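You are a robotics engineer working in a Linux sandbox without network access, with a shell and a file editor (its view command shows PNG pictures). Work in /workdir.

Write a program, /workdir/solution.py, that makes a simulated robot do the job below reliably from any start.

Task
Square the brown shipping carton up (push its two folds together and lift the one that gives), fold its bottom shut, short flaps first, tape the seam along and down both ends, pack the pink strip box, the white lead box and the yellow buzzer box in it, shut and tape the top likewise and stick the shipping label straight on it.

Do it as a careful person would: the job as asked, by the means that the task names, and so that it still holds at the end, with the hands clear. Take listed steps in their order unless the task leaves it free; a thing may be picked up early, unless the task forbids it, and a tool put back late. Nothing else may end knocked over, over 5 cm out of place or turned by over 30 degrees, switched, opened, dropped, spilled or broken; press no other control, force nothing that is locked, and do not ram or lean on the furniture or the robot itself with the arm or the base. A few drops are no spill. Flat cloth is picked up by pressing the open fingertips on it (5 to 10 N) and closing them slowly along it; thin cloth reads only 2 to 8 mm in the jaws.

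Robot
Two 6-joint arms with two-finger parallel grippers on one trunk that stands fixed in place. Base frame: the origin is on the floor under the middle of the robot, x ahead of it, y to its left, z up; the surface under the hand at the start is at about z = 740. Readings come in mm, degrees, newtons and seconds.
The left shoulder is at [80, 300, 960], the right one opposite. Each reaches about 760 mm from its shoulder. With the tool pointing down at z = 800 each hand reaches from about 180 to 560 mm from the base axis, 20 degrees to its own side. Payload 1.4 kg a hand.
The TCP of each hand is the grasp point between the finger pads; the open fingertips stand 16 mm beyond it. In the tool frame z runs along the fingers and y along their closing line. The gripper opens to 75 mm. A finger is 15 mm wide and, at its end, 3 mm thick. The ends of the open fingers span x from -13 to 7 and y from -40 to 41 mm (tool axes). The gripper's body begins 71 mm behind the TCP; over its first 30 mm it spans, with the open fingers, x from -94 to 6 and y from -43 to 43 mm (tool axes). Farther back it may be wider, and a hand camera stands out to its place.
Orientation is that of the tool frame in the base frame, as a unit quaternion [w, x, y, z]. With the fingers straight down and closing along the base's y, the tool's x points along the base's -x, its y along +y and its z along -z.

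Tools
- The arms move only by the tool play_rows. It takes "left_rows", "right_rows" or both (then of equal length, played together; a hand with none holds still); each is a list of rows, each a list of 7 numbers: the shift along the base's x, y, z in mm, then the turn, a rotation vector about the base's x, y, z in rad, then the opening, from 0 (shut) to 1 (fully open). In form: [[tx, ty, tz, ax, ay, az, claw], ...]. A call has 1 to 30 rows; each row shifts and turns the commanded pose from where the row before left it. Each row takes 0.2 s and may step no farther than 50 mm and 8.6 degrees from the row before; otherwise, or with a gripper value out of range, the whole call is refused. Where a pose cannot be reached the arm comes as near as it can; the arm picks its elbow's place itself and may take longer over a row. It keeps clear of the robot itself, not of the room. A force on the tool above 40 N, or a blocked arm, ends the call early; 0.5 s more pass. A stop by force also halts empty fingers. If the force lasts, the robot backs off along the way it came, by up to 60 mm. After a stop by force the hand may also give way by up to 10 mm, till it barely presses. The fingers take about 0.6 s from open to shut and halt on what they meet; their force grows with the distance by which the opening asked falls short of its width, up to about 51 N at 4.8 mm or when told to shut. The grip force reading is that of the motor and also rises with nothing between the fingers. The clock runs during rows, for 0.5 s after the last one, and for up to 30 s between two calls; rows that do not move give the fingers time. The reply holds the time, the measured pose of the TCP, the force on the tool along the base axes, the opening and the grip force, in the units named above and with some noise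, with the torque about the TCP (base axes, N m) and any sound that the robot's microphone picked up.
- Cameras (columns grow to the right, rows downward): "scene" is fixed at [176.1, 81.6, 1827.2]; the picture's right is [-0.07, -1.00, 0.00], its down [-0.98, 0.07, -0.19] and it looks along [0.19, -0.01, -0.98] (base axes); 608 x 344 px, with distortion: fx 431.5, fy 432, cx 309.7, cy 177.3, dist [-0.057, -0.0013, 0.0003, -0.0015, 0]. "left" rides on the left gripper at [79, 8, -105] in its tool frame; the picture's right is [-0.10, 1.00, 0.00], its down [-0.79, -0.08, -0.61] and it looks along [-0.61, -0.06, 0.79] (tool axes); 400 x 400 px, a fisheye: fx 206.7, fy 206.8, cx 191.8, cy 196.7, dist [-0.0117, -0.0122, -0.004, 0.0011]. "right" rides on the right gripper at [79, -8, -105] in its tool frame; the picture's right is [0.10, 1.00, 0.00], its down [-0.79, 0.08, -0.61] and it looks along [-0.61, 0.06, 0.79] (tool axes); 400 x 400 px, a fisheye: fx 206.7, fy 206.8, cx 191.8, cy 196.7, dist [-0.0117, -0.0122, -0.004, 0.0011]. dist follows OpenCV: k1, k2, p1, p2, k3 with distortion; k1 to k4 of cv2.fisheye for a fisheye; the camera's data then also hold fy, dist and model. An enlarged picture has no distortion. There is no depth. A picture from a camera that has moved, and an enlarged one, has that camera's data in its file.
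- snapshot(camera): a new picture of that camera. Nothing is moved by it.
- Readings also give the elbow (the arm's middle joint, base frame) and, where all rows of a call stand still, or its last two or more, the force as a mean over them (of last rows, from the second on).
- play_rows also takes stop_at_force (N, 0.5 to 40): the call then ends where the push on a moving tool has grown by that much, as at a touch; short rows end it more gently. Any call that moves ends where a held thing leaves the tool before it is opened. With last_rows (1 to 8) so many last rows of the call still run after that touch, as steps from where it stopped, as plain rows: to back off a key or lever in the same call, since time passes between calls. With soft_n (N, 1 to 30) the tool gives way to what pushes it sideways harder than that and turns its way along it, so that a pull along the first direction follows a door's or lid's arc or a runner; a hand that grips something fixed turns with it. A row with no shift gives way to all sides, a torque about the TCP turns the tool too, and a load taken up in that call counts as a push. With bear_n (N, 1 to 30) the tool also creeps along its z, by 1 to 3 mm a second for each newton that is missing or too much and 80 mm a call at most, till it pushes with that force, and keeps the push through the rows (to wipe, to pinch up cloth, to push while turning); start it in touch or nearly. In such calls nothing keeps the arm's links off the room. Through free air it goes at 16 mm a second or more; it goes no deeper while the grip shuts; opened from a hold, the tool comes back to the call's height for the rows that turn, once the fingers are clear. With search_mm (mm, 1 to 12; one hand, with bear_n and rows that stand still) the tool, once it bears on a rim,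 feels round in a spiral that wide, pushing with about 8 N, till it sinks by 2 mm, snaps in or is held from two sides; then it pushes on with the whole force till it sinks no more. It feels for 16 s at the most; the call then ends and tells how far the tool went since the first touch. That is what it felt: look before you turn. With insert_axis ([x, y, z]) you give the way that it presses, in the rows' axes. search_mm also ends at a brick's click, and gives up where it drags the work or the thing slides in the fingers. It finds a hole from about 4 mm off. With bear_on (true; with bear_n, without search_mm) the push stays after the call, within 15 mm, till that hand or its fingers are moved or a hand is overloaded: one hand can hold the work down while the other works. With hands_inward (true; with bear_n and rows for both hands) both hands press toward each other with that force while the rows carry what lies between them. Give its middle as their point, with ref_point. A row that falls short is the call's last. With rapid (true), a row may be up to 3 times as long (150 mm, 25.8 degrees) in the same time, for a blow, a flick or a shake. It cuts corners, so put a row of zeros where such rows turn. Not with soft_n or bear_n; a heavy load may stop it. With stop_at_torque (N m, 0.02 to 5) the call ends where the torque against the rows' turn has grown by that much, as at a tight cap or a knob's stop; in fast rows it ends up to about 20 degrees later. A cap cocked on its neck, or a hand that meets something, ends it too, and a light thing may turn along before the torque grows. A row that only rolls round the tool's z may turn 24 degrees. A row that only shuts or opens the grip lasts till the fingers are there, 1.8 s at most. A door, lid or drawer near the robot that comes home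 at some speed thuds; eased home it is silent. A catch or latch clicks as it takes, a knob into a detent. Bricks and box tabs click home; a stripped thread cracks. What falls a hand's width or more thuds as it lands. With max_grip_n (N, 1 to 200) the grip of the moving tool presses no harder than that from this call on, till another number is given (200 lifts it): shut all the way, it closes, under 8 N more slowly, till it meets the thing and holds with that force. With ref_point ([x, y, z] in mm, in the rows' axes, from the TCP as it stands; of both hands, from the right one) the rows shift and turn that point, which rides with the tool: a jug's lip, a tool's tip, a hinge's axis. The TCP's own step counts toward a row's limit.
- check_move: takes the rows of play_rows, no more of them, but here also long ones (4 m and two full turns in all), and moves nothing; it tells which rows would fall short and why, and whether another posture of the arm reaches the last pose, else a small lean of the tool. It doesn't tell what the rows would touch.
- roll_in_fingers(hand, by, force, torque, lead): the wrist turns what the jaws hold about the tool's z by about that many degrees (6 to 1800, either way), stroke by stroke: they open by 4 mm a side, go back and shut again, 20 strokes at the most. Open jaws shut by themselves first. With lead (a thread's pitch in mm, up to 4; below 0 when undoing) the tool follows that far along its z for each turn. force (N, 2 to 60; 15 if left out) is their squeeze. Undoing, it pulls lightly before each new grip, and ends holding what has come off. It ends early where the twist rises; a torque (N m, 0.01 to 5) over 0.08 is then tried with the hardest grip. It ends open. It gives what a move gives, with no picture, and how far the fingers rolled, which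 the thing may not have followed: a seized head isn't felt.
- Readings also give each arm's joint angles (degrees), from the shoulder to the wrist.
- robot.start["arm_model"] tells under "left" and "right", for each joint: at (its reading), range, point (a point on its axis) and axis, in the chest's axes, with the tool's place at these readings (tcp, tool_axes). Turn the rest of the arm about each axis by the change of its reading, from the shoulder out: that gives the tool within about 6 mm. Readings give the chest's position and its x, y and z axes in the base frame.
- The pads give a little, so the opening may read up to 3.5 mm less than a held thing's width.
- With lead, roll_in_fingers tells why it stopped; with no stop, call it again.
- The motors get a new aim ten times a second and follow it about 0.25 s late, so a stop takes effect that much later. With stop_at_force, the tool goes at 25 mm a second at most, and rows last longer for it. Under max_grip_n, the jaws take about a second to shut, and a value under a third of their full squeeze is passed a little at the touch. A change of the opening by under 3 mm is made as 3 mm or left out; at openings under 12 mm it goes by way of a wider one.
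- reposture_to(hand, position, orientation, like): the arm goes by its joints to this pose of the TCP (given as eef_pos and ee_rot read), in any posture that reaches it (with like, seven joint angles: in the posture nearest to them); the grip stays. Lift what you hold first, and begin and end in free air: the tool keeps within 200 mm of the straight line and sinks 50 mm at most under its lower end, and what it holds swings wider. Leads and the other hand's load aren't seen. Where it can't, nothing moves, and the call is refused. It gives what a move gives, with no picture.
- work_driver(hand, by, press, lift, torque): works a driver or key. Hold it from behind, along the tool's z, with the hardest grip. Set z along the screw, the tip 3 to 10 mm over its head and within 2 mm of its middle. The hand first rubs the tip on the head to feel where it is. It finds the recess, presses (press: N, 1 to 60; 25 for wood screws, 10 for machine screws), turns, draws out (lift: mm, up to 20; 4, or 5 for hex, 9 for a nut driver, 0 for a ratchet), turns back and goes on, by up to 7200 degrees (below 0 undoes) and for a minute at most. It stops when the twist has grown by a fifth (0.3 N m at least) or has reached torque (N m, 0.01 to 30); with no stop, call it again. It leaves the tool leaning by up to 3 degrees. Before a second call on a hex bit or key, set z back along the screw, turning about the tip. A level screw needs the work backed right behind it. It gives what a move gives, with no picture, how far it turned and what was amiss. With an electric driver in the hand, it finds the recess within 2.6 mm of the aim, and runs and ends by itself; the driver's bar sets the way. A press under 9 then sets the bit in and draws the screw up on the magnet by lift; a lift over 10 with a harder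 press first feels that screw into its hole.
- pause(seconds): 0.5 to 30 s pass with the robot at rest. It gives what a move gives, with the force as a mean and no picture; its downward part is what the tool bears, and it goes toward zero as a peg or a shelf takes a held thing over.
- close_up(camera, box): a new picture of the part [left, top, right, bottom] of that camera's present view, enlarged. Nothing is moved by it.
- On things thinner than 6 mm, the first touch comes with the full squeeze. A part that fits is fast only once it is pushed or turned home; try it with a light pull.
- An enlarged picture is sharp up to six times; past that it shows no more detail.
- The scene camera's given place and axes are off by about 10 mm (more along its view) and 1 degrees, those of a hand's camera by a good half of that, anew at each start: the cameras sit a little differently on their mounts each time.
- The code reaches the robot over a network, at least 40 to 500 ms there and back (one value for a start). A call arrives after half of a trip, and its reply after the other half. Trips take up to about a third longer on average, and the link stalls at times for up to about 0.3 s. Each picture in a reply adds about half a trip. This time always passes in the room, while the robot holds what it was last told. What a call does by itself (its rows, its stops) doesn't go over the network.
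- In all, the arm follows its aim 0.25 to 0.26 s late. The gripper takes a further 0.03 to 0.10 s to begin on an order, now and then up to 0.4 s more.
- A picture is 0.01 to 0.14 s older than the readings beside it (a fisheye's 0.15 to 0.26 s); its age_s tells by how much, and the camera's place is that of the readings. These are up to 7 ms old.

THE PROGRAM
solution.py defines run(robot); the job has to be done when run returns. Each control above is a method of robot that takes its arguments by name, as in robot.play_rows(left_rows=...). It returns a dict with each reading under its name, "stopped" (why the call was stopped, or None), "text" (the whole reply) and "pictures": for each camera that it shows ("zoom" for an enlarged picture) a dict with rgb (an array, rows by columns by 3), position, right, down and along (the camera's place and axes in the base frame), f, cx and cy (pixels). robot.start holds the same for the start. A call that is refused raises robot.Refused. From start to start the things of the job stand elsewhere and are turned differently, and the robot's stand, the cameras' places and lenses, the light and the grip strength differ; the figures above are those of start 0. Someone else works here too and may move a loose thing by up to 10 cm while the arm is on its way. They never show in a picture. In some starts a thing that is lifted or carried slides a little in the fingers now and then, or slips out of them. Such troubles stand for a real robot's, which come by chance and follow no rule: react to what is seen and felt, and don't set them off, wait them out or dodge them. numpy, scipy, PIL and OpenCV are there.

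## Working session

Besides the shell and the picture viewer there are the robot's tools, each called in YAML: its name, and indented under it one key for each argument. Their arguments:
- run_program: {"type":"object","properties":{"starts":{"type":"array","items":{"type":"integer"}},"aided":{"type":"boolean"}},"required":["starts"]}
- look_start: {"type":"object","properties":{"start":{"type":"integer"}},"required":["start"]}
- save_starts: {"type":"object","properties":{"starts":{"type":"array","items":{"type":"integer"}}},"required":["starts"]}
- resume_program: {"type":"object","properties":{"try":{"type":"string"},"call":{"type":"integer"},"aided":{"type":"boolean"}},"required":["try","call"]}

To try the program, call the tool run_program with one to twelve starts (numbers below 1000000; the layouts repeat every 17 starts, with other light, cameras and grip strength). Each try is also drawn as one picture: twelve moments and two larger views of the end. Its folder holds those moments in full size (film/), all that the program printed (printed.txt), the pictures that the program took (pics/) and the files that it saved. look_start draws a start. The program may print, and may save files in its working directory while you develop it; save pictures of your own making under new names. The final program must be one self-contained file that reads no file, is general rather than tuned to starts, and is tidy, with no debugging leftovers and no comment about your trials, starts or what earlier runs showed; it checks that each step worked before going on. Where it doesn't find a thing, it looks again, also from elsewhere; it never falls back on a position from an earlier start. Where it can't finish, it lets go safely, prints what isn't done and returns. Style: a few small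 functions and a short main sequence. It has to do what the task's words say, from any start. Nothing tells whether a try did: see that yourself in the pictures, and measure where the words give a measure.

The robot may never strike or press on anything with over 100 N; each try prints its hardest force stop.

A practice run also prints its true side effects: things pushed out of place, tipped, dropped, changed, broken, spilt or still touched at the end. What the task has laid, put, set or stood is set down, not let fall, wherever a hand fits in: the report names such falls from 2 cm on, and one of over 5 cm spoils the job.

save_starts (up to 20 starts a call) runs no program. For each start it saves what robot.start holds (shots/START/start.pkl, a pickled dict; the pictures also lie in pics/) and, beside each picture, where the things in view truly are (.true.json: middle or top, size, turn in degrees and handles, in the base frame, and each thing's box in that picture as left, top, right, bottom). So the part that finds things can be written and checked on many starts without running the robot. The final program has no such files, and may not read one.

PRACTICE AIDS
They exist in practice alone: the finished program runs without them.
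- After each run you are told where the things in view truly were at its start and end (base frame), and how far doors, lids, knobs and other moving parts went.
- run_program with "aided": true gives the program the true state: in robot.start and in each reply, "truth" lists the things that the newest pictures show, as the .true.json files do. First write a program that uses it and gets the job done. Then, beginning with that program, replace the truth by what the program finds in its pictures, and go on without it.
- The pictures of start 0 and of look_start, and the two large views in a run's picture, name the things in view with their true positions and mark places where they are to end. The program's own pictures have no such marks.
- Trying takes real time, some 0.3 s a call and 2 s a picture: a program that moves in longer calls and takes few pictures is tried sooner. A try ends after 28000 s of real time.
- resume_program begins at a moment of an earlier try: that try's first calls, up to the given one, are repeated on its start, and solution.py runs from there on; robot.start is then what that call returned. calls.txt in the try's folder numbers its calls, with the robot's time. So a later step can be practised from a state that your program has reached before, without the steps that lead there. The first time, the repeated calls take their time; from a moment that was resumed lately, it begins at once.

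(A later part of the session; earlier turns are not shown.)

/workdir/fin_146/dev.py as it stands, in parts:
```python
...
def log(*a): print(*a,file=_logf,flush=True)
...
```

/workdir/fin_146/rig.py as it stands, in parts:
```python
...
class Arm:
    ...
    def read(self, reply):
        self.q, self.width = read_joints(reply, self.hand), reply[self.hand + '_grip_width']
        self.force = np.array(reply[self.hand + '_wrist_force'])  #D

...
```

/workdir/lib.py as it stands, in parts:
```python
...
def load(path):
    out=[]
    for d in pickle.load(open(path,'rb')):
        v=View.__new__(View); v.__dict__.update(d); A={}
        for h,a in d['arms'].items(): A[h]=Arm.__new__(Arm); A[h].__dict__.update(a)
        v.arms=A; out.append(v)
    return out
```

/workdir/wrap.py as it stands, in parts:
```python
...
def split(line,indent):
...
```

```bash
cd /workdir; grep -n "" runs/151_start3026/trace.txt | awk -F: '$2>=176 && $2<=190' | cut -c1-260; sed -n '/def send/,/def grip/p' fin/rig.py; sed -n '1,60p' fin/kin.py | grep -n "LIMIT\|RANGE" 
```

```text
9:18 t19.3 11 move<travel<go_to_posture | l q [-64.2  21.8  71.7  75.6  34.9 -89.5] trail [-0.1 -1.5  0.9  1.   2.1  1.1] F [  0.9  -3.5   1.4 -10.    0.    2. ] w 75.0 g 0 
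10:19 t20.4 0 look_round<survey<attempt 
125:176 t206.1 2 move<push_to<push_folds | l q [  1.6  27.  145.3  -2.9 -32.5 -23.6] trail [ -2.5   0.6  -1.3  -7.4 -13.1  -2.8] F [-4.2 17.7  4.6 31.  14.  -5. ] w 0.0 g 32 | r q [  8.4  40.7 103.8  23.2  35.7  -8.2] trail [ 4.6 -0.1  0.2  6.7 17.8  3.4] F [ 
126:177 t207.2 2 move<push_to<push_folds | l q [  1.6  27.  145.4  -2.9 -32.5 -23.5] trail [ -2.2   0.7  -1.2  -6.6 -11.5  -2.5] F [-5.6 16.4  5.2 27.  12.  -4. ] w 0.0 g 32 | r q [  8.3  39.7 102.3  26.7  36.9  -8.6] trail [ 4.6 -0.5  0.8  5.2 14.7  3.4] F [ 
127:178 t208.2 2 move<push_to<push_folds | l q [  1.6  27.  145.4  -2.8 -32.3 -23.5] trail [-1.5  1.  -0.7 -4.6 -7.4 -1.4] F [-3.9 10.8  5.6 22.  14.  -1. ] w 0.0 g 32 | r q [  8.4  38.8 100.4  30.4  37.4  -8.8] trail [ 3.5 -0.9  0.4  4.   9.6  2.3] F [  4.6  
128:179 t209.3 3 move<push_to<push_folds | l q [  1.6  27.  145.4  -2.8 -32.2 -23.5] trail [-1.   1.1 -0.4 -3.4 -5.  -0.8] F [-4.   7.5  6.2 12.   6.  -2. ] w 0.0 g 31 | r q [ 9.1 37.4 98.8 34.3 37.4 -8.2] trail [ 2.6 -0.8 -0.5  3.5  7.   2. ] F [  3.4  -6.6  
129:180 t211.3 7 move<push_to<push_folds | l q [  1.8  27.1 145.5  -2.9 -32.4 -23.4] trail [-0.8  1.2 -0.1 -2.  -2.2 -0.2] F [-1.8  4.9  5.9  9.   6.   1. ] w 0.0 g 32 | r q [12.6 35.4 92.7 44.6 38.9 -5.6] trail [ 1.6 -1.1 -0.6  1.8  3.7  1.3] F [  1.6  -3.3  
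130:181 t213.7 9 move<push_to<push_folds | l q [  1.9  27.1 145.5  -2.9 -32.4 -23.4] trail [-0.6  1.3  0.1 -1.2 -0.5  0.2] F [-1.   3.1  7.1  3.  10.   2. ] w 0.0 g 32 | r q [19.9 29.8 94.3 42.7 40.2  3.9] trail [ 0.8 -0.6  0.1  0.1  2.   0.7] F [  5.2  -1.1  
131:182 t215.5 6 move<push_to<push_folds | l q [  1.9  27.1 145.5  -2.9 -32.4 -23.3] trail [-0.5  1.4  0.2 -0.8  0.3  0.3] F [-1.   2.2  6.6  4.  -1.   3. ] w 0.0 g 32 | r q [25.4 28.7 95.1 38.3 40.5 11.1] trail [ 0.5 -1.1  0.7 -0.2  1.3  0.8] F [ 5.1 -0.2  0.
132:183 t216.5 2 move<push_folds<square_up | l q [  2.1  27.1 145.5  -2.9 -32.3 -23.3] trail [-0.1  1.1  0.4  0.9  1.5  0.7] F [ 0.8 -0.2  2.8 -2.   5.   2. ] w 0.0 g 31 | r q [24.9 28.3 96.2 37.4 40.1 11.4] trail [ 0.1  1.7  0.8  1.2 -3.9 -0.8] F [3.7 0.  7.6
133:184 t217.3 5 move<push_folds<square_up | l q [  2.2  27.1 145.6  -2.9 -32.4 -23.2] trail [10.1 -1.8  1.   8.4 -1.7 12.6] F [ 2.9 -2.   1.6  2.   4.   9. ] w 0.0 g 32 
134:185 t218.1 4 send<move<push_folds | l q [  2.2  27.1 145.6  -2.9 -32.4 -23. ] trail [10.1 -1.8  1.   8.4 -1.7 12.4] F [ 2.  -1.4  1.5  2.   1.   5. ] w 0.0 g 32 
135:186 t218.8 3 send<send<move | l q [  2.2  27.1 145.6  -2.9 -32.4 -23. ] trail [10.1 -1.8  1.   8.4 -1.7 12.4] F [ 2.1 -2.5  1.9 -1.  -2.   2. ] w 0.0 g 32 
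136:187 t219.6 2 send<send<send | l q [  2.2  27.1 145.6  -2.9 -32.4 -23. ] trail [10.1 -1.8  1.   8.4 -1.7 12.4] F [ 2.4 -1.9  0.7  3.  -1.   3. ] w 0.0 g 32 
137:188 t220.4 1 send<send<send | l q [  2.2  27.1 145.6  -2.9 -32.4 -23. ] trail [10.1 -1.8  1.   8.4 -1.7 12.4] F [ 2.5 -2.2  0.9 -1.   0.   4. ] w 0.0 g 32 
138:189 t221.2 4 move<lift<push_folds | l q [  2.6  27.1 145.6  -2.6 -32.6 -22.6] trail [ 13.3 -18.7  -4.2  31.   -2.5  16.2] F [ 1.5 -3.1  0.5 -2.  -2.   6. ] w 0.0 g 32 
    def send(self, commands, restarts=300, **options):
        """Play commanded poses, one a row; steps that are too long for a row are split. Tells whether nothing stopped them."""
        check(restarts > 0, 'an arm cannot get any farther')
        fine = {h: [self.arms[h].sent] for h in commands}
        for goals in zip(*commands.values()):
            starts = [poses[-1] for poses in fine.values()]
            parts = int(max(max(gap(a, b) / vec(48, 8.3)) for a, b in zip(starts, goals))) + 1
            for poses, a, b in zip(fine.values(), starts, goals):
                poses += [blend(a, b, (k + 1) / parts) for k in range(parts)]
        for i in range(1, len(poses), 30):
            self.take(self.robot.play_rows(**{h + '_rows': [self.arms[h].row(T) for T in fine[h][i:i + 30]] for h in fine}, **options))
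            stop, self.moved = self.reply['stopped'] or '', True
            short = re.findall(r'(left|right) hand out of reach.*?row (\d+).*?short by ([\d.]+)', self.reply['text'])
            slipped = [h for h, arm in self.arms.items() if arm.width < arm.least_width]
            log('STOP', stop, short, slipped) if stop or short or slipped else 0  #D
            if 'left the tool' in stop and not slipped:
                row = min(i + int(re.search(r'row (\d+)', stop)[1]), len(poses) - 1)
                rest = {h: fine[h][row:] if h in fine else [arm.sent] * (len(poses) - row) for h, arm in self.arms.items()}
                for h, arm in self.arms.items():
                    arm.sent = read_pose(self.reply, h)
                return self.send(rest, restarts - 1, **options)
            for arm in self.arms.values() if stop else ():
                arm.rest_here(self.reply)
            check(not slipped, 'something slipped out of the fingers')
            if stop:
                return False
            if short:
                row = i + int(short[0][1])
                for h in fine:
                    self.arms[h].sent = fine[h][row - 1]
                for h, _, missing in short:
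                    before, aim = fine[h][row - 2:row]
                    self.arms[h].sent, self.arms[h].adrift = blend(aim, before, min(1, float(missing) / max(1, gap(aim, before)[0]))), True
                return row < len(poses) and self.send({h: fine[h][row:] for h in fine}, restarts - 5, **options)
        return True

    def anchor(self, hand):
        """After a row that fell short the commanded pose is not known; this sets it anew, in free air."""
        arm = self.arms[hand]
        x, y, z, w = Rotation.from_matrix(arm.sent[:3, :3]).as_quat()
        with suppress(self.robot.Refused):
            self.take(self.robot.reposture_to(hand=hand, position=arm.sent[:3, 3].tolist(), orientation=[w, x, y, z], like=list(self.reply[hand + '_joint angles'])))
            arm.adrift = False
        log('ANCHOR', hand, arm.adrift, joints_for(hand, arm.sent)[0] - arm.q, self.reply['text'][:200])  #D

    def move(self, paths, claw=None, push=None, speed=100.0, spin=25.0, rest=0, **options):
        """Both hands pass their poses together, at mm and degrees a second at most, and build up a push."""
        size = max(len(p) if isinstance(p, list) else 1 for p in paths.values())

        def spread(first, values):
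            values = [first] + (values if isinstance(values, list) else [values])
            return values + values[-1:] * (size + 1 - len(values))
        pushes = {h: spread(self.arms[h].push, (push or {}).get(h, self.arms[h].push)) for h in paths}
        paths = {h: spread(self.arms[h].aim, p) for h, p in paths.items()}
        seconds = [max(max(*(gap(paths[h][k], paths[h][k + 1]) / vec(speed, spin)),
                           np.linalg.norm(pushes[h][k + 1] - pushes[h][k]) / 20, 1e-4) for h in paths) for k in range(size)]
        clock = np.r_[0, np.cumsum(seconds)]
        marks = np.interp(np.linspace(0, clock[-1], int(np.ceil(clock[-1] / 0.2)) + 1)[1:], clock, np.arange(size + 1))
        marks = [(min(int(m), size - 1), m - min(int(m), size - 1)) for m in list(marks) + [size] * rest]
        commands = {}
        for h, p in paths.items():
            arm, f = self.arms[h], pushes[h]
            arm.claw = (claw or {}).get(h, arm.claw)
            poses = [blend(p[k], p[k + 1], s) for k, s in marks]
            worst = min(poses, key=arm.margin)
            log('UNREACHABLE', h, worst[:3, 3], joints_for(h, worst)) if arm.margin(worst) < 0 else 0  #D
            check(arm.margin(worst) > min(0, arm.margin(arm.aim)) - 9, 'the %s hand cannot reach its place' % h)
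            commands[h] = [arm.command(T, f[k] + s * (f[k + 1] - f[k])) for T, (k, s) in zip(poses, marks)]
        return self.send(commands, **options)

    def room(self, hand, skip=()):
        """A function that tells how far spheres of this arm keep from everything known."""
        other = self.arms['left' if hand == 'right' else 'right']
        others = whole_arm(other.hand, other.aim, other.width, other.held)
        blocks = FIXED + [b for name, b in self.blocks.items() if name not in skip]
        return lambda spheres: clearance(spheres, blocks, others)

    def travel(self, hand, goal, claw=None, speed=170, spin=35):
        """A planned move through free air."""
        arm = self.arms[hand]
        width = max(arm.width, 75 * (claw or 0))
        way, free = plan_path(joints_for(hand, arm.aim)[0], joints_for(hand, goal)[0], lambda q: balls(hand, q, width, arm.held), self.room(hand))
        log('TIGHT', hand, free, goal[:3, 3]) if free < 0 else 0  #D
        check(free > -25, 'the %s hand finds no free way' % hand)
        if self.move({hand: [chain(hand, q)[0] for q in way]}, None if claw is None else {hand: claw}, speed=speed, spin=spin) and arm.adrift:
            self.anchor(hand)

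    def settle(self, *hands, within=2.0, tries=3):
        """Small corrections in free air until the tools are at their aims."""
        for _ in range(tries):
            commands = {}
            for h in hands:
                arm = self.arms[h]
                if np.linalg.norm(apply(arm.at(), arm.point) - apply(arm.aim, arm.point)) > within:
                    goal = arm.motor_joints(arm.aim)
                    held = arm.trim + arm.effort(goal, arm.push)
                    miss, pull = goal - arm.q, joints_for(h, arm.sent)[0] - held - arm.q
                    way = np.sign(miss)
                    lead = way * np.clip(way * pull, 0.7 * JOINT_LAG, 3 * JOINT_LAG)
                    arm.lead = np.where(np.abs(miss) > 0.15, lead, pull - miss)
                    commands[h] = [arm.pose_for(goal + arm.lead + held)]
            if not commands:
                break
            self.send(commands)

    def firm(self, paths, push=None, bearing=None, limit=1.0, **options):
        """Like move, but after each pose the command is led by what the tools lag, except along a bearing direction."""
        for goals in zip(*paths.values()):
            if not self.move(dict(zip(paths, goals)), push=push, **options):
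                return False
            for h in paths:
                arm, free = self.arms[h], (bearing or {}).get(h, np.zeros(3))
                off = apply(arm.at(), arm.point) - apply(arm.aim, arm.point)
                miss = arm.motor_joints(shifted(arm.aim, free * (free @ off))) - arm.q
                arm.trim = np.clip(arm.trim + 0.8 * (miss - np.clip(miss, -0.3, 0.3)), -limit * MOST_TRIM, limit * MOST_TRIM)
        return True

    def relax(self, *hands):
        for h in hands:
            self.arms[h].trim = np.zeros(6)

    def grip(self, claw, **options):
```

```bash
cd /workdir; cut -c1-170 runs/151_start3019/log.txt | sed -n '44,60p;118,175p;240,300p' | grep -v "score\|span\|^left_\|^right_"
```

```text
   #7 t219 slr [343.5  22.2 818.7] yaw 7.4 tip 0 w=85 n=0 f=0 l=0 r=0 fit 0.29 | off [ 7.2 -4.5] 0.9  tip 0
site (-10, 20, 0) worth 10
   #8 t231 slr [343.8  26.4 818.9] yaw 6.8 tip 0 w=87 n=0 f=0 l=0 r=0 fit 0.18 | off [ 7.3 -0.3] 0.3  tip 0
   flap t241 l at [367.8  76.2 974.7] err [ 1.7  0.2 -1. ] 0.9deg F [ 0.1 -0.1 -4.2] w 2.5
   stood t255 l at [450.5  30.8 973.2] err [-1.5  0.8  0.2] 0.4deg F [-1.8 -0.7 -2.2] w 2.5
   #9 t256 slr [394.4  27.3 918. ] yaw -1.6 tip 0 w=52 n=0 f=0 l=0 r=0 fit 0.04 | off [9.1 0.4] -1.1  tip 4
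   #10 t256 s [356.2  18.2 918. ] yaw -19.6 tip 0 w=-2 n=0 f=0 l=0 r=0 fit -0.32 | off [-29.5  -8.7] -19.3 w-51 tip 4
MISHAP the carton is not as it should be call 190 
   #11 t278 sl [403.9  28.9 918. ] yaw 2.4 tip 0 w=46 n=2 f=2 l=-1 r=1 fit 0.45 | off [5.  0.9] 2.6 f+5 tip 0
   #12 t278 gun [ 473. -435.] 15 err [0.2 1.7] 0.3 ['r']
   #13 t278 label [ 691. -260.] -2 err [-6.6 -4.5] -0.5 ['s']
   #14 t278 yellow [557. 362.] 4 err [-2.9 -1. ] -0.2 ['s', 'l']
   #15 t278 pink [473. 458.] 120 err [-4.5 -3.4] -0.3 ['s', 'l']
    arrived [-0.2  1.1 -0.8]
   grip t520 r at [ 427.7 -473.2  763.4] err [-0.4  0.  -0.6] 0.3deg F [-2.5  2.2  1.4] w 21.8
   #35 t530 sl [389.9 -80.  918. ] yaw 44.9 tip 0 w=86 n=47 f=43 l=89 r=89 fit 0.20 | off [ 3.3 -1.6] -1.4 f-6 tip 0
    tip over [-78.   1.  65.] roll -0 F [ 1. -0.  2.] 
   #36 t539 sl [386.1 -84.7 918. ] yaw 44.2 tip 0 w=86 n=76 f=67 l=89 r=89 fit 0.20 | off [-0.  -5.8] -2.0  tip 0
    tip astride [-87.   8.  17.] roll 0 F [-3.  1. 11.] 
    tip pressed [-87.   6.   5.] roll 1 F [-3.  1. 22.] 
   #37 t543 s [384.7 -85.3 918. ] yaw 47.0 tip 0 w=86 n=93 f=92 l=89 r=89 fit 0.45 | off [-3.6 -8.7] 0.9  tip 0
    tip level [-86.   1.   4.] roll -1 F [-2.  0. 20.] 
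    gun sits [ -3.4  -0.  -11.7] 2.5
     ready roller [158.8  14.8 -23.9] F [-5.6 -2.2 -5. ] w 21.8 grip off [-0.2 -6.9  4.4]
     up roller [124.8  -2.2 -19. ] F [ 4.6 -0.5 -7.5] w 21.8 
     over roller [93.7 -0.8 18.9] F [ 4.8  2.4 -1. ] w 21.8 
     first half roller [ 9.7  0.4 14.3] F [4.  1.6 4.7] w 21.8 grip off [ 0.7 -5.9  4.8]
     second half roller [-90.6   3.4  14.2] F [ 1.4 -1.7  0.4] w 21.8 
   holds t595 l at [417.  -28.2 926.4] err [-4.2  2.1 -0.3] 2.3deg F [-0.2  2.9 12.3] w 0.0
     edge roller [-102.6   -1.2   14.2] F [ 1.3 -2.3  1.6] w 21.8 
     round roller [-134.9    0.3  -20.5] F [-0.8 -2.  -0.8] w 21.8 
     down roller [-125.2   -1.1  -53.3] F [-5.2 -0.6 -1.2] w 21.8 grip off [-0.7 -3.9  6.1]
     HEARD heard: snap
     cut roller [-130.5    1.9  -51.5] F [-3.2  1.1 -4.9] w 21.8 
     away roller [-155.3   -2.4  -76.2] F [ 2.3 -2.1 -3.8] w 21.8 
   holds t618 l at [422.4 -32.6 926.5] err [ 1.2 -2.4 -0.2] 0.6deg F [-1.3  0.8 10.1] w 0.0
   #41 t642 gun [ 452. -437.] 34 err [ 1.1 -4.6] -0.6 ['r']
   #42 t642 s [391.3 -91.1 918. ] yaw 50.4 tip 0 w=86 n=90 f=90 l=89 r=89 fit 0.27 | off [-2.7 -9.4] 0.6  tip 0
camera left (-40, 62, 0, 230) 10 1.00
camera right (80, 35, -40, 230) 10 0.66
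   #44 t656 slr [396. -85. 918.] yaw 48.7 tip 0 w=86 n=96 f=96 l=89 r=89 fit 0.25 | off [ 2.1 -3.3] -1.1 n+6 f+6 tip 0
    bare [np.int64(16), np.int64(28), np.int64(0)]
MISHAP the tape does not cover the seam and both its ends call 510 
   #45 t673 sr [395.6 -87.3 918. ] yaw 49.8 tip 0 w=87 n=98 f=95 l=89 r=93 fit 0.33 | off [ 1.6 -5.6] -0.0 n+8 f+5 tip 0
   #46 t673 gun [ 450. -434.] 35 err [-1.  -1.6] -0.2 ['r']
   #47 t673 label [ 691. -260.] -2 err [-6.1 -4.2] -0.5 ['s']
   #48 t673 yellow [557. 359.] 4 err [-3.7 -3.8] -0.3 ['s', 'l']
   #49 t673 pink [474. 456.] 120 err [-3.4 -5.2] -0.4 ['s', 'l']
   #50 t673 white [410. 391.] 107 err [-0.3 -2.9] -1.9 ['s', 'l']
site (0, 0, 0) worth 10
turning grip 25
   #51 t685 gun [ 453. -437.] 34 err [ 1.3 -4.9] -0.6 ['r']
    arrived [-1.   1.1 -1.9]
   grip t695 r at [ 426.4 -473.8  761.8] err [-1.3  1.2 -2.2] 0.5deg F [ 2.4 -1.9 -0.4] w 22.0
   #52 t704 sl [393.3 -87.1 918. ] yaw 46.0 tip 0 w=87 n=98 f=95 l=89 r=93 fit 0.14 | off [-0.7 -5.5] -3.8 n+8 f+4 tip 0
    tip over [-80.   1.  64.] roll 0 F [-0.  1. -3.] 
   #53 t713 sl [393.7 -88.5 918. ] yaw 46.0 tip 0 w=87 n=70 f=85 l=89 r=93 fit 0.17 | off [-0.1 -6.3] -4.0 n-20 f-5 tip 0
    tip astride [-107.    3.   -2.] roll 1 F [-0.  0.  9.] 
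    tip pressed [-106.   -2.   -1.] roll -1 F [-5.  1. 22.] 
   #54 t717 s [393.9 -87.1 918. ] yaw 50.3 tip 0 w=87 n=96 f=96 l=89 r=93 fit 0.47 | off [-3.5 -9.1] 0.3 n+5 f+6 tip 0
    tip level [-106.   -1.   -4.] roll -2 F [-6. -1. 22.] 
MISHAP the long flaps are not held shut call 562 
   #55 t736 gun [ 455. -436.] 34 err [ 2. -3.] 0.0 ['r']
   holds t934 l at [419.3 -41.9 926.4] err [-5.9 -1.7 -0.3] 1.6deg F [-0.6 -0.1 12.2] w 0.0
   #80 t961 gun [ 456. -438.] 34 err [ 1.4 -4. ] -0.3 ['r']
   #81 t961 s [393.9 -97.7 918. ] yaw 50.8 tip 0 w=84 n=90 f=90 l=86 r=95 fit 0.23 | off [-2.9 -8.4] 0.1 r+5 tip 0
camera left (-40, 62, 0, 230) 10 1.00
camera right (80, 35, -40, 230) 10 0.66
   #83 t975 slr [399.3 -91.7 918. ] yaw 49.8 tip 0 w=84 n=91 f=100 l=86 r=95 fit 0.24 | off [ 2.5 -2.4] -0.8 f+9 r+5 tip 0
    bare [np.int64(0), np.int64(0), np.int64(0)]
== 5 turn_over call 775 t975
site (0, 0, 0) worth 9
shy 0
   #84 t986 slr [401.  -89.7 918. ] yaw 50.7 tip 0 w=84 n=90 f=90 l=86 r=95 fit 0.36 | off [ 4.1 -0.3] 0.1 r+5 tip 0
   slid t998 l at [472.5 114.  898.8] err [-7.9  1.2 -1.9] 2.0deg F [1.2 5.8 2.7] w 56.0
   slid t998 r at [ 359.  -116.8  903.6] err [14.9 -5.6  3. ] 4.3deg F [-0.9 -7.7  5.2] w 56.0
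   #85 t1001 slr [418.9  -6.5 918. ] yaw 0.6 tip 0 w=84 n=90 f=90 l=86 r=95 fit 0.26 | off [ 1.2 -2.7] -2.2 r+5 tip 0
   #86 t1012 slr [417.3  -7.8 918. ] yaw 0.8 tip 0 w=84 n=90 f=90 l=86 r=95 fit -0.06 | off [-0.4 -4. ] -2.0 r+5 tip 0
   #87 t1012 s [414.3  -6.8 918. ] yaw 1.4 tip 0 w=84 n=90 f=90 l=86 r=95 fit 0.11 | off [-3.5 -3. ] -1.4 r+5 tip 0
MISHAP the carton is not as it should be call 805 
UNREACHABLE left [380.8 200.5 922.3] (array([ 11.5,  11.5, 137.1,  28. , -82.6, 144.4]), np.float64(-26.442147965621018))
UNREACHABLE right [ 387.7 -203.6  910.1] (array([ -12.6,   22.8,  130.8,   44.2,   85.8, -172.9]), np.float64(-54.93288116817422))
   #88 t1029 slr [419.4  -5.5 918. ] yaw 1.2 tip 0 w=88 n=94 f=97 l=86 r=94 fit 0.56 | off [ 1.6 -1.7] -1.6 f+7 l-4 r+4 tip 0
   #89 t1029 gun [ 453. -435.] 34 err [-1.4 -0.5] 0.2 ['r']
   #90 t1029 label [ 691. -260.] -3 err [-6.  -4.2] -0.6 ['s']
   #91 t1029 yellow [558. 361.] 2 err [-2.1 -2. ] -1.8 ['s', 'l']
   #92 t1029 pink [473. 458.] 121 err [-4.6 -2.9] 1.0 ['s', 'l']
   #93 t1029 white [410. 393.] 108 err [-0.6 -1.2] -1.4 ['s', 'l']
site (0, 0, 0) worth 9
   #94 t1048 slr [417.4  -7.1 918. ] yaw 1.2 tip 0 w=88 n=94 f=97 l=86 r=94 fit -0.04 | off [-0.3 -3.3] -1.6 f+7 l-4 r+4 tip 0
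   #95 t1048 s [414.3  -7.9 918. ] yaw 1.3 tip 0 w=88 n=94 f=97 l=86 r=94 fit 0.03 | off [-3.5 -4.1] -1.5 f+7 l-4 r+4 tip 0
MISHAP the carton is not as it should be call 832 
UNREACHABLE left [379.3 201.3 922.5] (array([ 12.2,   9.9, 149.5, -10.8, -86.7, 124.2]), np.float64(-6.156321920320238))
UNREACHABLE right [ 386.6 -203.   907.3] (array([ -12.4,   21.9,  131.6,   41.2,   85.1, -168. ]), np.float64(-49.963214475618486))
   #96 t1065 slr [419.   -5.6 918. ] yaw 1.1 tip 0 w=88 n=94 f=97 l=86 r=95 fit 0.58 | off [ 1.3 -1.8] -1.7 f+7 l-4 r+5 tip 0
   #97 t1065 gun [ 453. -435.] 34 err [-1.  -0.7] 0.2 ['r']
   #98 t1065 label [ 691. -260.] -3 err [-6.1 -4.2] -0.6 ['s']
   #99 t1065 yellow [556. 361.] 2 err [-4.5 -1.9] -1.8 ['s', 'l']
   #100 t1065 pink [473. 458.] 119 err [-4.3 -3.3] -1.3 ['s', 'l']
   #101 t1065 white [410. 393.] 108 err [-0.  -1.1] -1.5 ['s', 'l']
site (0, 0, 0) worth 9
   #102 t1084 slr [418.1  -7.2 918. ] yaw 0.6 tip 0 w=88 n=94 f=97 l=86 r=95 fit -0.06 | off [ 0.3 -3.4] -2.2 f+7 l-4 r+5 tip 0
   #103 t1084 s [414.4  -8.2 918. ] yaw 1.2 tip 0 w=88 n=94 f=97 l=86 r=95 fit 0.06 | off [-3.3 -4.4] -1.6 f+7 l-4 r+5 tip 0
MISHAP the carton is not as it should be call 859 
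UNREACHABLE left [380.4 202.6 922.5] (array([ 12.5,  11.4, 144.9,   5.6, -87.1, 138.2]), np.float64(-20.16451932810196))
UNREACHABLE right [ 391.4 -202.2  910.6] (array([ -12.1,   20.8,  132.3,   36.3,   85.6, -163.7]), np.float64(-45.65055708661362))
   #104 t1102 slr [419.4  -5.5 918. ] yaw 1.1 tip 0 w=88 n=94 f=98 l=86 r=95 fit 0.55 | off [ 1.6 -1.7] -1.7 f+7 r+5 tip 0
   #105 t1102 gun [ 454. -434.] 35 err [-0.4  0.2] 0.9 ['r']
   #106 t1102 label [ 691. -260.] -3 err [-6.6 -4.7] -0.6 ['s']
   #107 t1102 yellow [557. 362.] 3 err [-3.3 -1.2] -0.7 ['s', 'l']
```

```bash
cd /workdir; H=330 python3 lk.py 151_start3019 9 44 86 slr; cat fin/track.py; sed -n '1,8p' runs/151_start3019/log.txt | cut -c1-400
```

```text
from carton import *

EDGE_SPOTS = np.array([np.roll((1, side, along), 0) if k == 0 else (1, along, side) for k in (0, 1) for side in (-1, 1) for along in np.linspace(-0.86, 0.86, 7)], float)
EDGE_OUT = np.where(np.abs(EDGE_SPOTS) == 1, EDGE_SPOTS, 0) * (0, 1, 1)
EDGE_RUN = np.abs(EDGE_OUT[:, [0, 2, 1]])
CARTON = {'card': 1, 'tape': 0.8, 'green': -1, 'grey': -0.8, 'pink': -0.3, 'yellow': -0.3, 'red': -0.3}
TICKS = np.linspace(-1, 1, 41)
NAMES = ('x', 'y', 'yaw', 'walls', *FLAPS)


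def depths(panels, eye, points):
    """How far behind each point its line of sight passes through each panel; inf where it misses."""
    normals = units(np.cross(panels[:, 1], panels[:, 2]))
    local = np.linalg.inv(np.stack([panels[:, 1], panels[:, 2], normals], 1))
    start, ways = (eye - panels[:, :1]) @ local, units(points - eye) @ local
    far = -start[..., 2] / (ways[..., 2] + 1e-9)
    hit = (np.abs(start + far[..., None] * ways).max(-1) < 1) & (far > 0)
    return np.where(hit, far - np.linalg.norm(points - eye, axis=1), np.inf)


def edge_profiles(view, carton, reach):
    """For the edge spots that a view shows: their numbers, their directions across the edge, and how well the picture fits each shift that way."""
    panels, eye = carton.panels(), view.T[:3, 3]
    points, runs, outs = ((table @ panels).reshape(-1, 3) for table in (EDGE_SPOTS, EDGE_RUN, EDGE_OUT))
    normals = units(np.cross(runs, outs))
    across = units(np.cross(runs, points - eye))
    across *= np.sign((across * outs).sum(1))[:, None]
    points = points + 2 * np.abs((normals * across).sum(1))[:, None] * across
    beyond = depths(panels, eye, points + 3.5 * across)
    parallel = np.abs(normals[::len(EDGE_SPOTS)] @ normals.T) > 0.94
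    px = view.project(points + np.array([0 * across, across, units(runs)]))
    shown = np.flatnonzero((beyond.min(0) > -12) & ~(parallel & (beyond < 25)).any(0) & (depths(panels, eye, points - 2.5 * across).min(0) > -25)
                           & np.isfinite(px).all((0, 2)) & (resample(view, view.free, points[None])[0] > 0.5))
    if not len(shown):
        return shown, across[shown], np.zeros((0, len(TICKS))), np.zeros(0), np.zeros(0)
    spot, step, run = (a[shown, None, None] for a in (px[0], px[1] - px[0], px[2] - px[0]))
    scale = np.linalg.norm(step, axis=-1, keepdims=True)
    lines = spot + reach * TICKS[:, None] * step + vec(-2.5, 0, 2.5)[:, None, None] * run
    half = np.maximum(max(1.0, reach / 20), 1.0 / scale) * step
    inner, outer = (cv2.remap(view.layers, (lines + s * half).reshape(len(shown), -1, 2).astype(np.float32), None, cv2.INTER_LINEAR).reshape(len(shown), 3, -1, 4) for s in (-1, 1))
    free = np.minimum(inner[..., 3], outer[..., 3]).min(1) > 0.99
    change = ((inner - outer)[..., :2].mean(1) ** 2).sum(-1)
    edge = change / (change + 100) * free
    card = (inner + outer)[..., 2].mean(1) / 2
    outline = np.isinf(beyond.min(0))[shown]
    behind = np.exp(-np.abs(TICKS[:, None] - TICKS) * 3) * (TICKS[:, None] > TICKS + 0.06) / 5
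    weight = np.sqrt(np.linalg.norm(runs[shown], axis=1) / 60) * (0.8 if view.camera == 'scene' else np.minimum(1, scale.ravel() / 0.9))
    inside, outside = (free - card) @ behind.T, card @ behind
    fit = edge - 0.4 * free - 0.25 * inside - 0.1 * outline[:, None] * outside
    return shown, across[shown], fit * weight[:, None], weight, outline


def varied(carton, change):
    return carton.changed(*change[:3], **{name: carton.angles[name] + c for name, c in zip(NAMES[3:], change[3:])})


def strayed(carton, guess):
    """The change that leads from the guess to the carton."""
    turns = {name: carton.angles[name] for name in NAMES[3:]}
    S = guess.changed(**turns).S
    yaw = azimuth_of(turn(Z, -azimuth_of(S[:3, 0])) @ carton.S[:3, 0])
    return np.r_[(carton.S - S)[:2, 3], yaw, [turns[name] - guess.angles[name] for name in turns]]


def snug(views, carton, reach, guess, spread):
    """Shift the carton's edges by up to reach so that they fit the pictures best; also gives the fit."""
    spots = [(EDGE_SPOTS @ varied(carton, change).panels()).reshape(-1, 3) for change in np.eye(9, 8)]
    found = [edge_profiles(view, carton, reach) for view in views]
    shown, across, fits, weights, outline = (np.concatenate(part) for part in zip(*found))
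    slopes = ((np.array(spots[:-1]) - spots[-1])[:, shown] * across).sum(2)
    fits = np.pad(gaussian_filter1d(fits, max(2, 1.2 * 20 / reach), axis=1, mode='nearest'), ((0, 0), (1, 1)), 'minimum')
    rows, off = np.arange(len(shown)), strayed(carton, guess)

    def score(changes):
        ticks = (changes @ slopes * (20 / reach) + 21.5).clip(0, 42).astype(int)
        return fits[rows, ticks].sum(1) - 1.5 * np.log1p(((off + changes) / spread) ** 2).sum(1)
    random = np.random.default_rng(0)
    middle, width = np.zeros(8), np.minimum(reach * vec(0.4, 0.4, 0.15, 0.2, 0.3, 0.3, 0.3, 0.3), spread)
    for _ in range(8):
        changes = middle + width * random.normal(size=(250, 8))
        best = changes[np.argsort(-score(changes))[:20]]
        middle, width = best.mean(0), 0.3 * width + 0.7 * best.std(0)
    return varied(carton, middle), score(middle[None])[0], weights[outline > 0].sum()


def prepare(view):
    card = evidence(view, CARTON)
    logs = 100 * np.log(cv2.GaussianBlur(view.rgb.astype(np.float32), (0, 0), 0.7) + 8)
    view.layers = np.dstack([logs.mean(2), 1.5 * (logs[..., 0] - logs[..., 1]), card, view.free]).astype(np.float32)


def track(views, guess, loose):
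    """The carton near a guess that fits the pictures best, with the angles that are loose; and how well it fits."""
    for view in views:
        prepare(view)
    spread = vec(12, 12, 4, *(25 if name in loose else 3 for name in NAMES[3:]))

    def best_of(cartons, *reaches):
        for reach in reaches:
            fits = sorted((snug(views, carton, reach, guess, spread) for carton in cartons), key=lambda fit: -fit[1])
            cartons = [fit[0] for fit in fits[:max(2, len(fits) // 4)]]
        return fits[0]

    def unfolded(best):
        for name in loose:
            tried = best_of([best[0].changed(**{name: angle}) for angle in range(2, 104, 12)], 14)[0]
            best = best_of([best[0], tried, tried], 8)
        return best
    best = unfolded(best_of([guess, best_of([guess], 32)[0]], 14, 8))
    for yaw, enough in ((0, 0.2), (22, 0.1), (-22, 0.1)):
        if best[1] < enough * best[2]:
            starts = [guess, guess.changed(**best[0].angles)][:1 + bool(loose)]
            wide = [start.changed(x, y, yaw) for x, y in itertools.product(range(-90, 91, 36), repeat=2) for start in starts]
            best = max(best, unfolded(best_of(wide, 36, 22, 14, 8)), key=lambda fit: fit[1])
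    return Carton(best[0].S, **{**guess.angles, **{name: best[0].angles[name] for name in loose}}), best[1] / max(best[2], 1)
== 0 survey call 0 t0
cal 6283 7481 2642 scene 225 rms 0.69 [126  61  32   2   4   0 109 136 112 140  41  84 196  61 170 111 134  16  67  93 144  94  42  55  59 176  66 117  98  78  18]
cal [ 1.67 -0.21  0.38  2.44  1.38 -0.09 -2.17  4.96 -3.44 -0.15  0.    0.18  1.83 -0.83  0.53 -2.79  0.85  1.3   3.96  1.37 17.91 -0.42  0.25 -0.03 15.69 22.11 -4.06  0.18  0.93  1.23]
    flat score 1.70
    ink -39.0
    gun score 1.97
    label score 2.25
    yellow score 3.97
```

View /workdir/pics/m.png

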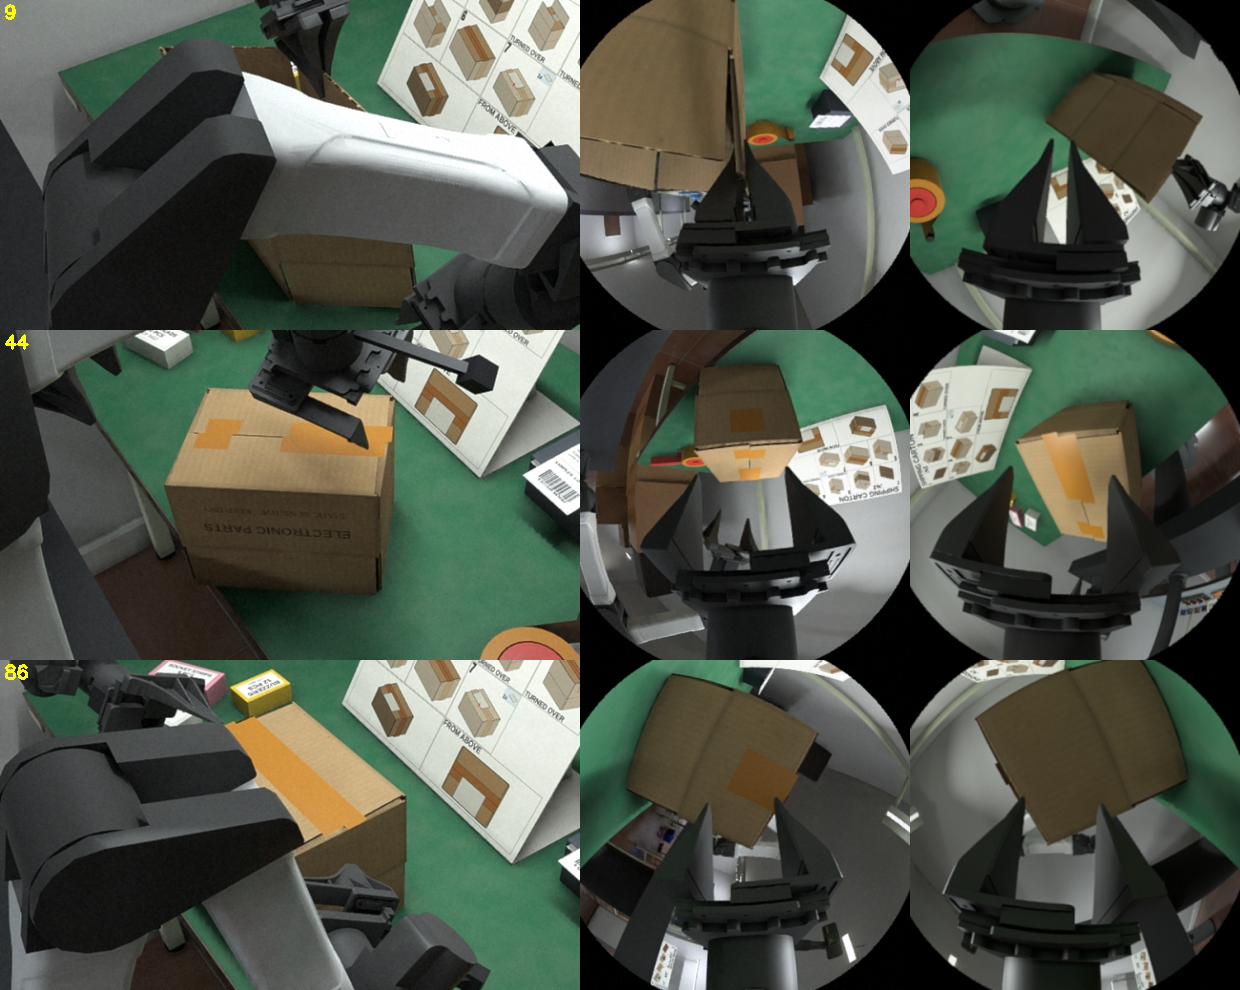

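```bash
cd /workdir; cat > tp.py <<'E'
import sys,glob,pickle,cv2,numpy as np,re
ims=[]
for d in sorted(glob.glob('runs/%s_start*'%sys.argv[1])):
    L=open(d+'/log.txt').read().split('\n'); k=[i for i,l in enumerate(L) if l.startswith('   tipped')]
    if not k: continue
    n=[int(re.match(r'   #(\d+)',l)[1]) for l in L[:k[0]] if re.match(r'   #(\d+)',l)][-1]
    s=pickle.load(open(glob.glob(d+'/looks/%03d_*'%n)[0],'rb'))
    im=np.ascontiguousarray(np.hstack([cv2.resize(v['rgb'][:260,40:360],(210,170),interpolation=cv2.INTER_AREA) for v in s['views'] if v['camera']!='scene'])); cv2.putText(im,d.split('start')[1],(4,18),0,0.6,(255,255,0),2); ims.append(im)
while len(ims)%3: ims.append(0*ims[0])
cv2.imwrite('pics/m.png',np.vstack([np.hstack(ims[i:i+3]) for i in range(0,len(ims),3)])[...,::-1])
E
python3 tp.py 151; grep -h " bare" runs/151*/log.txt runs/145*/log.txt | sed 's/np.int64//g' | tr '\n' ' ' | cut -c1-1500; sed -n '/^def bare_lengths/,/^def /p' fin/*.py
```

```text
    bare [(0), (0), (0)]     bare [(0), (0), (0)]     bare [(0), (0), (0)]     bare [(0), (0), (0)]     bare [(0), (0), (0)]     bare [(0), (0), (0)]     bare [(16), (28), (0)]     bare [(0), (0), (0)]     bare [(0), (0), (0)]     bare [(0), (0), (0)]     bare [(0), (0), (0)]     bare [(0), (0), (0)]     bare [(0), (0), (0)]     bare [(0), (0), (0)]     bare [(0), (0), (0)]     bare [(0), (0), (0)]     bare [(0), (0), (0)]     bare [(0), (0), (0)]     bare [(0), (0), (0)]     bare [(0), (0), (0)]     bare [(0), (0), (0)]     bare [(0), (0), (0)]     bare [(0), (0), (0)]     bare [(0), (0), (0)]     bare [(0), (0), (0)]     bare [(0), (0), (0)]     bare [(0), (0), (0)]     bare [(0), (0), (0)]     bare [(0), (0), (0)]     bare [(0), (0), (0)]     bare [(0), (0), (0)]     bare [(0), (0), (0)]     bare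 [(0), (0), (0)]     bare [(0), (0), (0)]     bare [(0), (0), (0)]     bare [(0), (0), (0)]     bare [(0), (0), (0)]     bare [(0), (0), (0)]     bare [(0), (0), (0)]     bare [(0), (0), (0)]     bare [(0), (0), (0)]     bare [(0), (0), (0)] 
def bare_lengths(views, S):
    """The millimetres without tape down the left end, along the seam and down the right end of the opening S."""
    faces = [(S @ pose((-114, 0, -20), turn(Y, -90)), 14), (S @ pose(3 * Z), 102), (S @ pose((114, 0, -20), turn(Y, 90)), 14)]
    lengths = []
    for F, half in faces:
        contrast = np.array([tape_contrast(view, F, half) for view in views])
        near = np.isfinite(contrast[[view.camera != 'scene' for view in views]]).any(0)
        lengths.append(4 * (near & ~(contrast > 11).any(0)).sum())
    return lengths


def label_on(views, S):
```

View /workdir/pics/m.png

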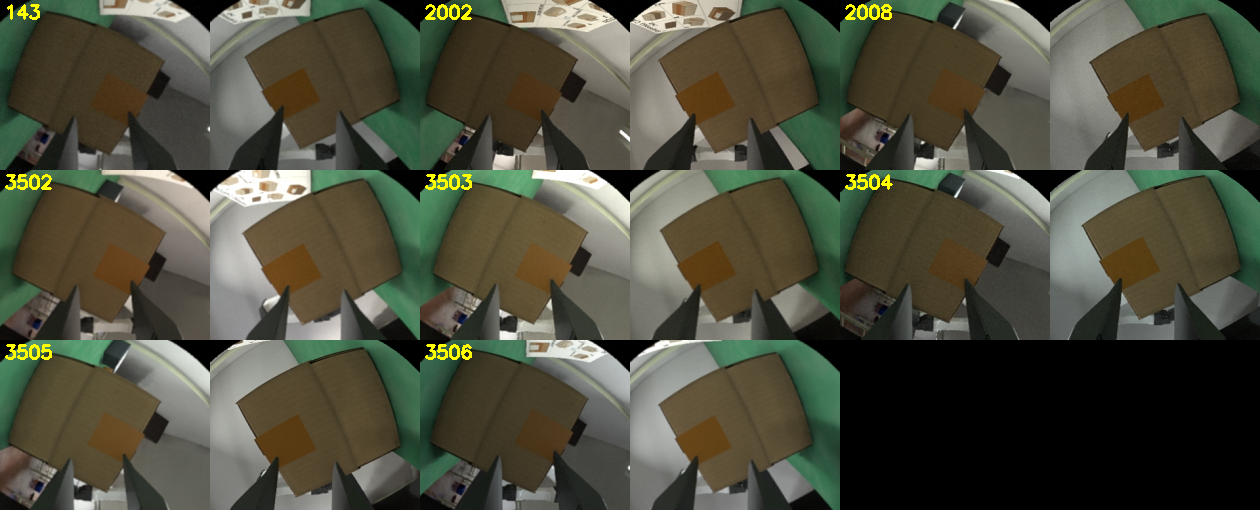

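```bash
cd /workdir; for s in 3019 3502 3504 2008; do echo $s; grep "roller\|gun sits\|gun slid\|turning grip\|MISHAP" runs/151_start$s/log.txt | grep -v "round\|away\|cut\|edge\|over" | cut -c1-130 | head -$([ $s = 3019 ] && echo 30 || echo 7); done; grep -h "gun sits" runs/151*/log.txt runs/145*/log.txt | tr -s ' ' | tr '\n' ';' | sed 's/gun sits//g' | cut -c1-1200; sed -n '/^def follow_gun/,/^def [a-z_]*(/p;/^def take_gun/,/^def /p' fin/handle.py
```

```text
3019
MISHAP the carton is not as it should be call 190 
turning grip 25
turning grip 25
    gun sits [ -3.4  -0.  -11.7] 2.5
     ready roller [158.8  14.8 -23.9] F [-5.6 -2.2 -5. ] w 21.8 grip off [-0.2 -6.9  4.4]
     up roller [124.8  -2.2 -19. ] F [ 4.6 -0.5 -7.5] w 21.8 
     first half roller [ 9.7  0.4 14.3] F [4.  1.6 4.7] w 21.8 grip off [ 0.7 -5.9  4.8]
     second half roller [-90.6   3.4  14.2] F [ 1.4 -1.7  0.4] w 21.8 
     down roller [-125.2   -1.1  -53.3] F [-5.2 -0.6 -1.2] w 21.8 grip off [-0.7 -3.9  6.1]
turning grip 25
MISHAP the long flaps are not held shut call 562 
turning grip 25
MISHAP the long flaps are not held shut call 620 
turning grip 25
    gun sits [ -2.6  -0.  -11.8] 2.5
     ready roller [158.4  12.3 -24.2] F [-5.5 -1.1 -4.8] w 21.8 grip off [-2.3 -7.   3.8]
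     up roller [125.7  -2.3 -19. ] F [ 4.5  0.  -6.9] w 21.8 
     first half roller [ 9.7 -0.4 13.5] F [3.9 1.4 4.6] w 21.8 grip off [-2.2 -5.5  4.6]
     second half roller [-89.4   2.   14.3] F [ 0.9 -0.7  2.9] w 21.8 
     down roller [-125.4    4.   -55.7] F [-4.5 -1.9 -1.1] w 21.8 grip off [-3.4 -3.9  6.1]
MISHAP the carton is not as it should be call 805 
MISHAP the carton is not as it should be call 832 
MISHAP the carton is not as it should be call 859 
MISHAP the carton is not as it should be call 886 
3502
turning grip 25
turning grip 25
    gun sits [ 0.7 -0.  -0.3] 1.0
     ready roller [158.1   2.2 -35.2] F [ 5.7  3.7 -3.4] w 21.9 grip off [ 0.3 -0.1  1.5]
     up roller [126.1   0.6 -20.5] F [ 5.2  0.6 -8. ] w 21.9 
     first half roller [ 5.8  0.8 14. ] F [4.1 2.8 3.4] w 21.9 grip off [1.  0.7 2.2]
     second half roller [-90.    2.2  14. ] F [ 2.1 -1.1  0.1] w 21.9 
3504
turning grip 45
turning grip 30
    gun sits [ 1.1  0.  -4.7] 1.0
     ready roller [156.7   5.6 -24.5] F [ 1.1 -0.1 -0.9] w 21.8 grip off [-1.2 -3.5  5.5]
     up roller [125.6  -2.4 -20.8] F [ 4.2 -0.7 -7.6] w 21.8 
     first half roller [ 9.5  1.  14.1] F [4.4 1.9 4.4] w 21.8 grip off [-0.1 -4.   4.7]
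     second half roller [-85.8  -2.7  14.1] F [ 1.1 -1.6  4.4] w 21.8 
2008
turning grip 45
turning grip 30
    gun sits [-0.   0.  -5.3] 1.0
     ready roller [156.6   5.3 -28.1] F [ 3.5  1.3 -1.1] w 21.9 grip off [-1.7 -1.4  4.2]
     up roller [124.5  -3.2 -17.9] F [ 4.3  0.1 -6.5] w 21.9 
     first half roller [ 9.1 -0.  14.8] F [3.7 1.7 4.6] w 21.9 grip off [ 3.1 -1.   3.5]
     second half roller [-87.4  -5.1  13.7] F [ 0.8 -0.2  3.5] w 21.9 
  [0.4 0. 1.3] 1.0;  [-1.1 -0. 0. ] 1.0;  [ 0. 0. -0.4] 1.0;  [-2.3 -0. -2.7] 1.0;  [-0. 0. -5.3] 1.0;  [-4.4 0. -4.9] 1.0;  [ -3.4 -0. -11.7] 2.5;  [ -2.6 -0. -11.8] 2.5;  [ 0.7 -0. -0.3] 1.0;  [-2.2 0. -0.3] 1.0;  [ 1. 0. -4.3] 1.0;  [ 1.8 0. -6.7] 1.1;  [ 1.1 0. -4.7] 1.0;  [-0.6 -0. -7.4] 1.3;  [-1.6 0. -2.1] 1.0;  [ 0.1 0. -6.3] 1.0;  [2.2 0. 1.5] 1.0;  [ 0.8 -0. -3.1] 1.0;  [ 2.5 0. -5. ] 1.0;  [ 1.3 -0. -1.5] 1.0;  [ -1.1 0. -11.9] 2.5;  [-1.8 -0. -9.1] 1.8;  [-1.6 -0. 0.7] 1.0;  [ 2.6 0. -13.5] 3.0;  [ -2.5 0. -22.4] 5.5;  [ -3.7 0. -20.9] 5.0;  [-0.6 -0. -2.6] 1.0;  [-0.7 -0. -1.5] 1.0;  [-2. 0. -2.1] 1.0;  [-1.3 0. -0.7] 1.0;  [-1.6 -0. -3.7] 1.0;  [-1.6 0. -5.4] 1.0;  [ -0.5 0. -10.4] 2.1;  [-2.1 -0. -5.6] 1.0;  [ 0.2 -0. -3.1] 1.0;  [ 1.5 -0. -5.5] 1.0;  [-1.1 0. -2.8] 1.0;  [-0.7 0. -3.6] 1.0;  [-0.2 -0. -5.8] 1.0;  [-2.9 0. -6.2] 1.0;  [ 0.3 0. -1.9] 1.0;  [-0.1 0. -5.7] 1.0;
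def take_gun(rig):
    """Pick the gun up the way that taping needs, after turning it on the table if need be."""
    for _ in range(7):
        turning = turning_grip(rig, rig.things['gun'])
        stand = gun_stand(rig, turning)
        if stand is not None:
            shift_gun(rig, stand, turning)
        elif pick(rig, 'gun', GRIP_TO_TAPE):
            rig.gun_home = rig.things['gun'] if rig.gun_home is None else rig.gun_home
            return
    raise Failed('the tape gun could not be picked up')


def gun_hold(rig):
def follow_gun(rig, least=7):
    """Take a slide of the gun in the fingers into account; tells whether its roller had shifted by more than so much."""
    arm, grip = rig.arms['right'], gun_hold(rig)
    slid_by = np.linalg.norm(apply(inv(grip), ROLLER) - arm.point)
    if slid_by > least:
        log('    gun sits' if least == 0 else 'STOP gun slid', apply(GRIP_TO_TAPE @ inv(grip), ROLLER) - ROLLER, '%.1f' % gap(grip, GRIP_TO_TAPE)[1])  #D
        arm.carry('gun', grip, *HANDLING['gun'].load)
    return slid_by > least


def put_gun_back(rig):
```

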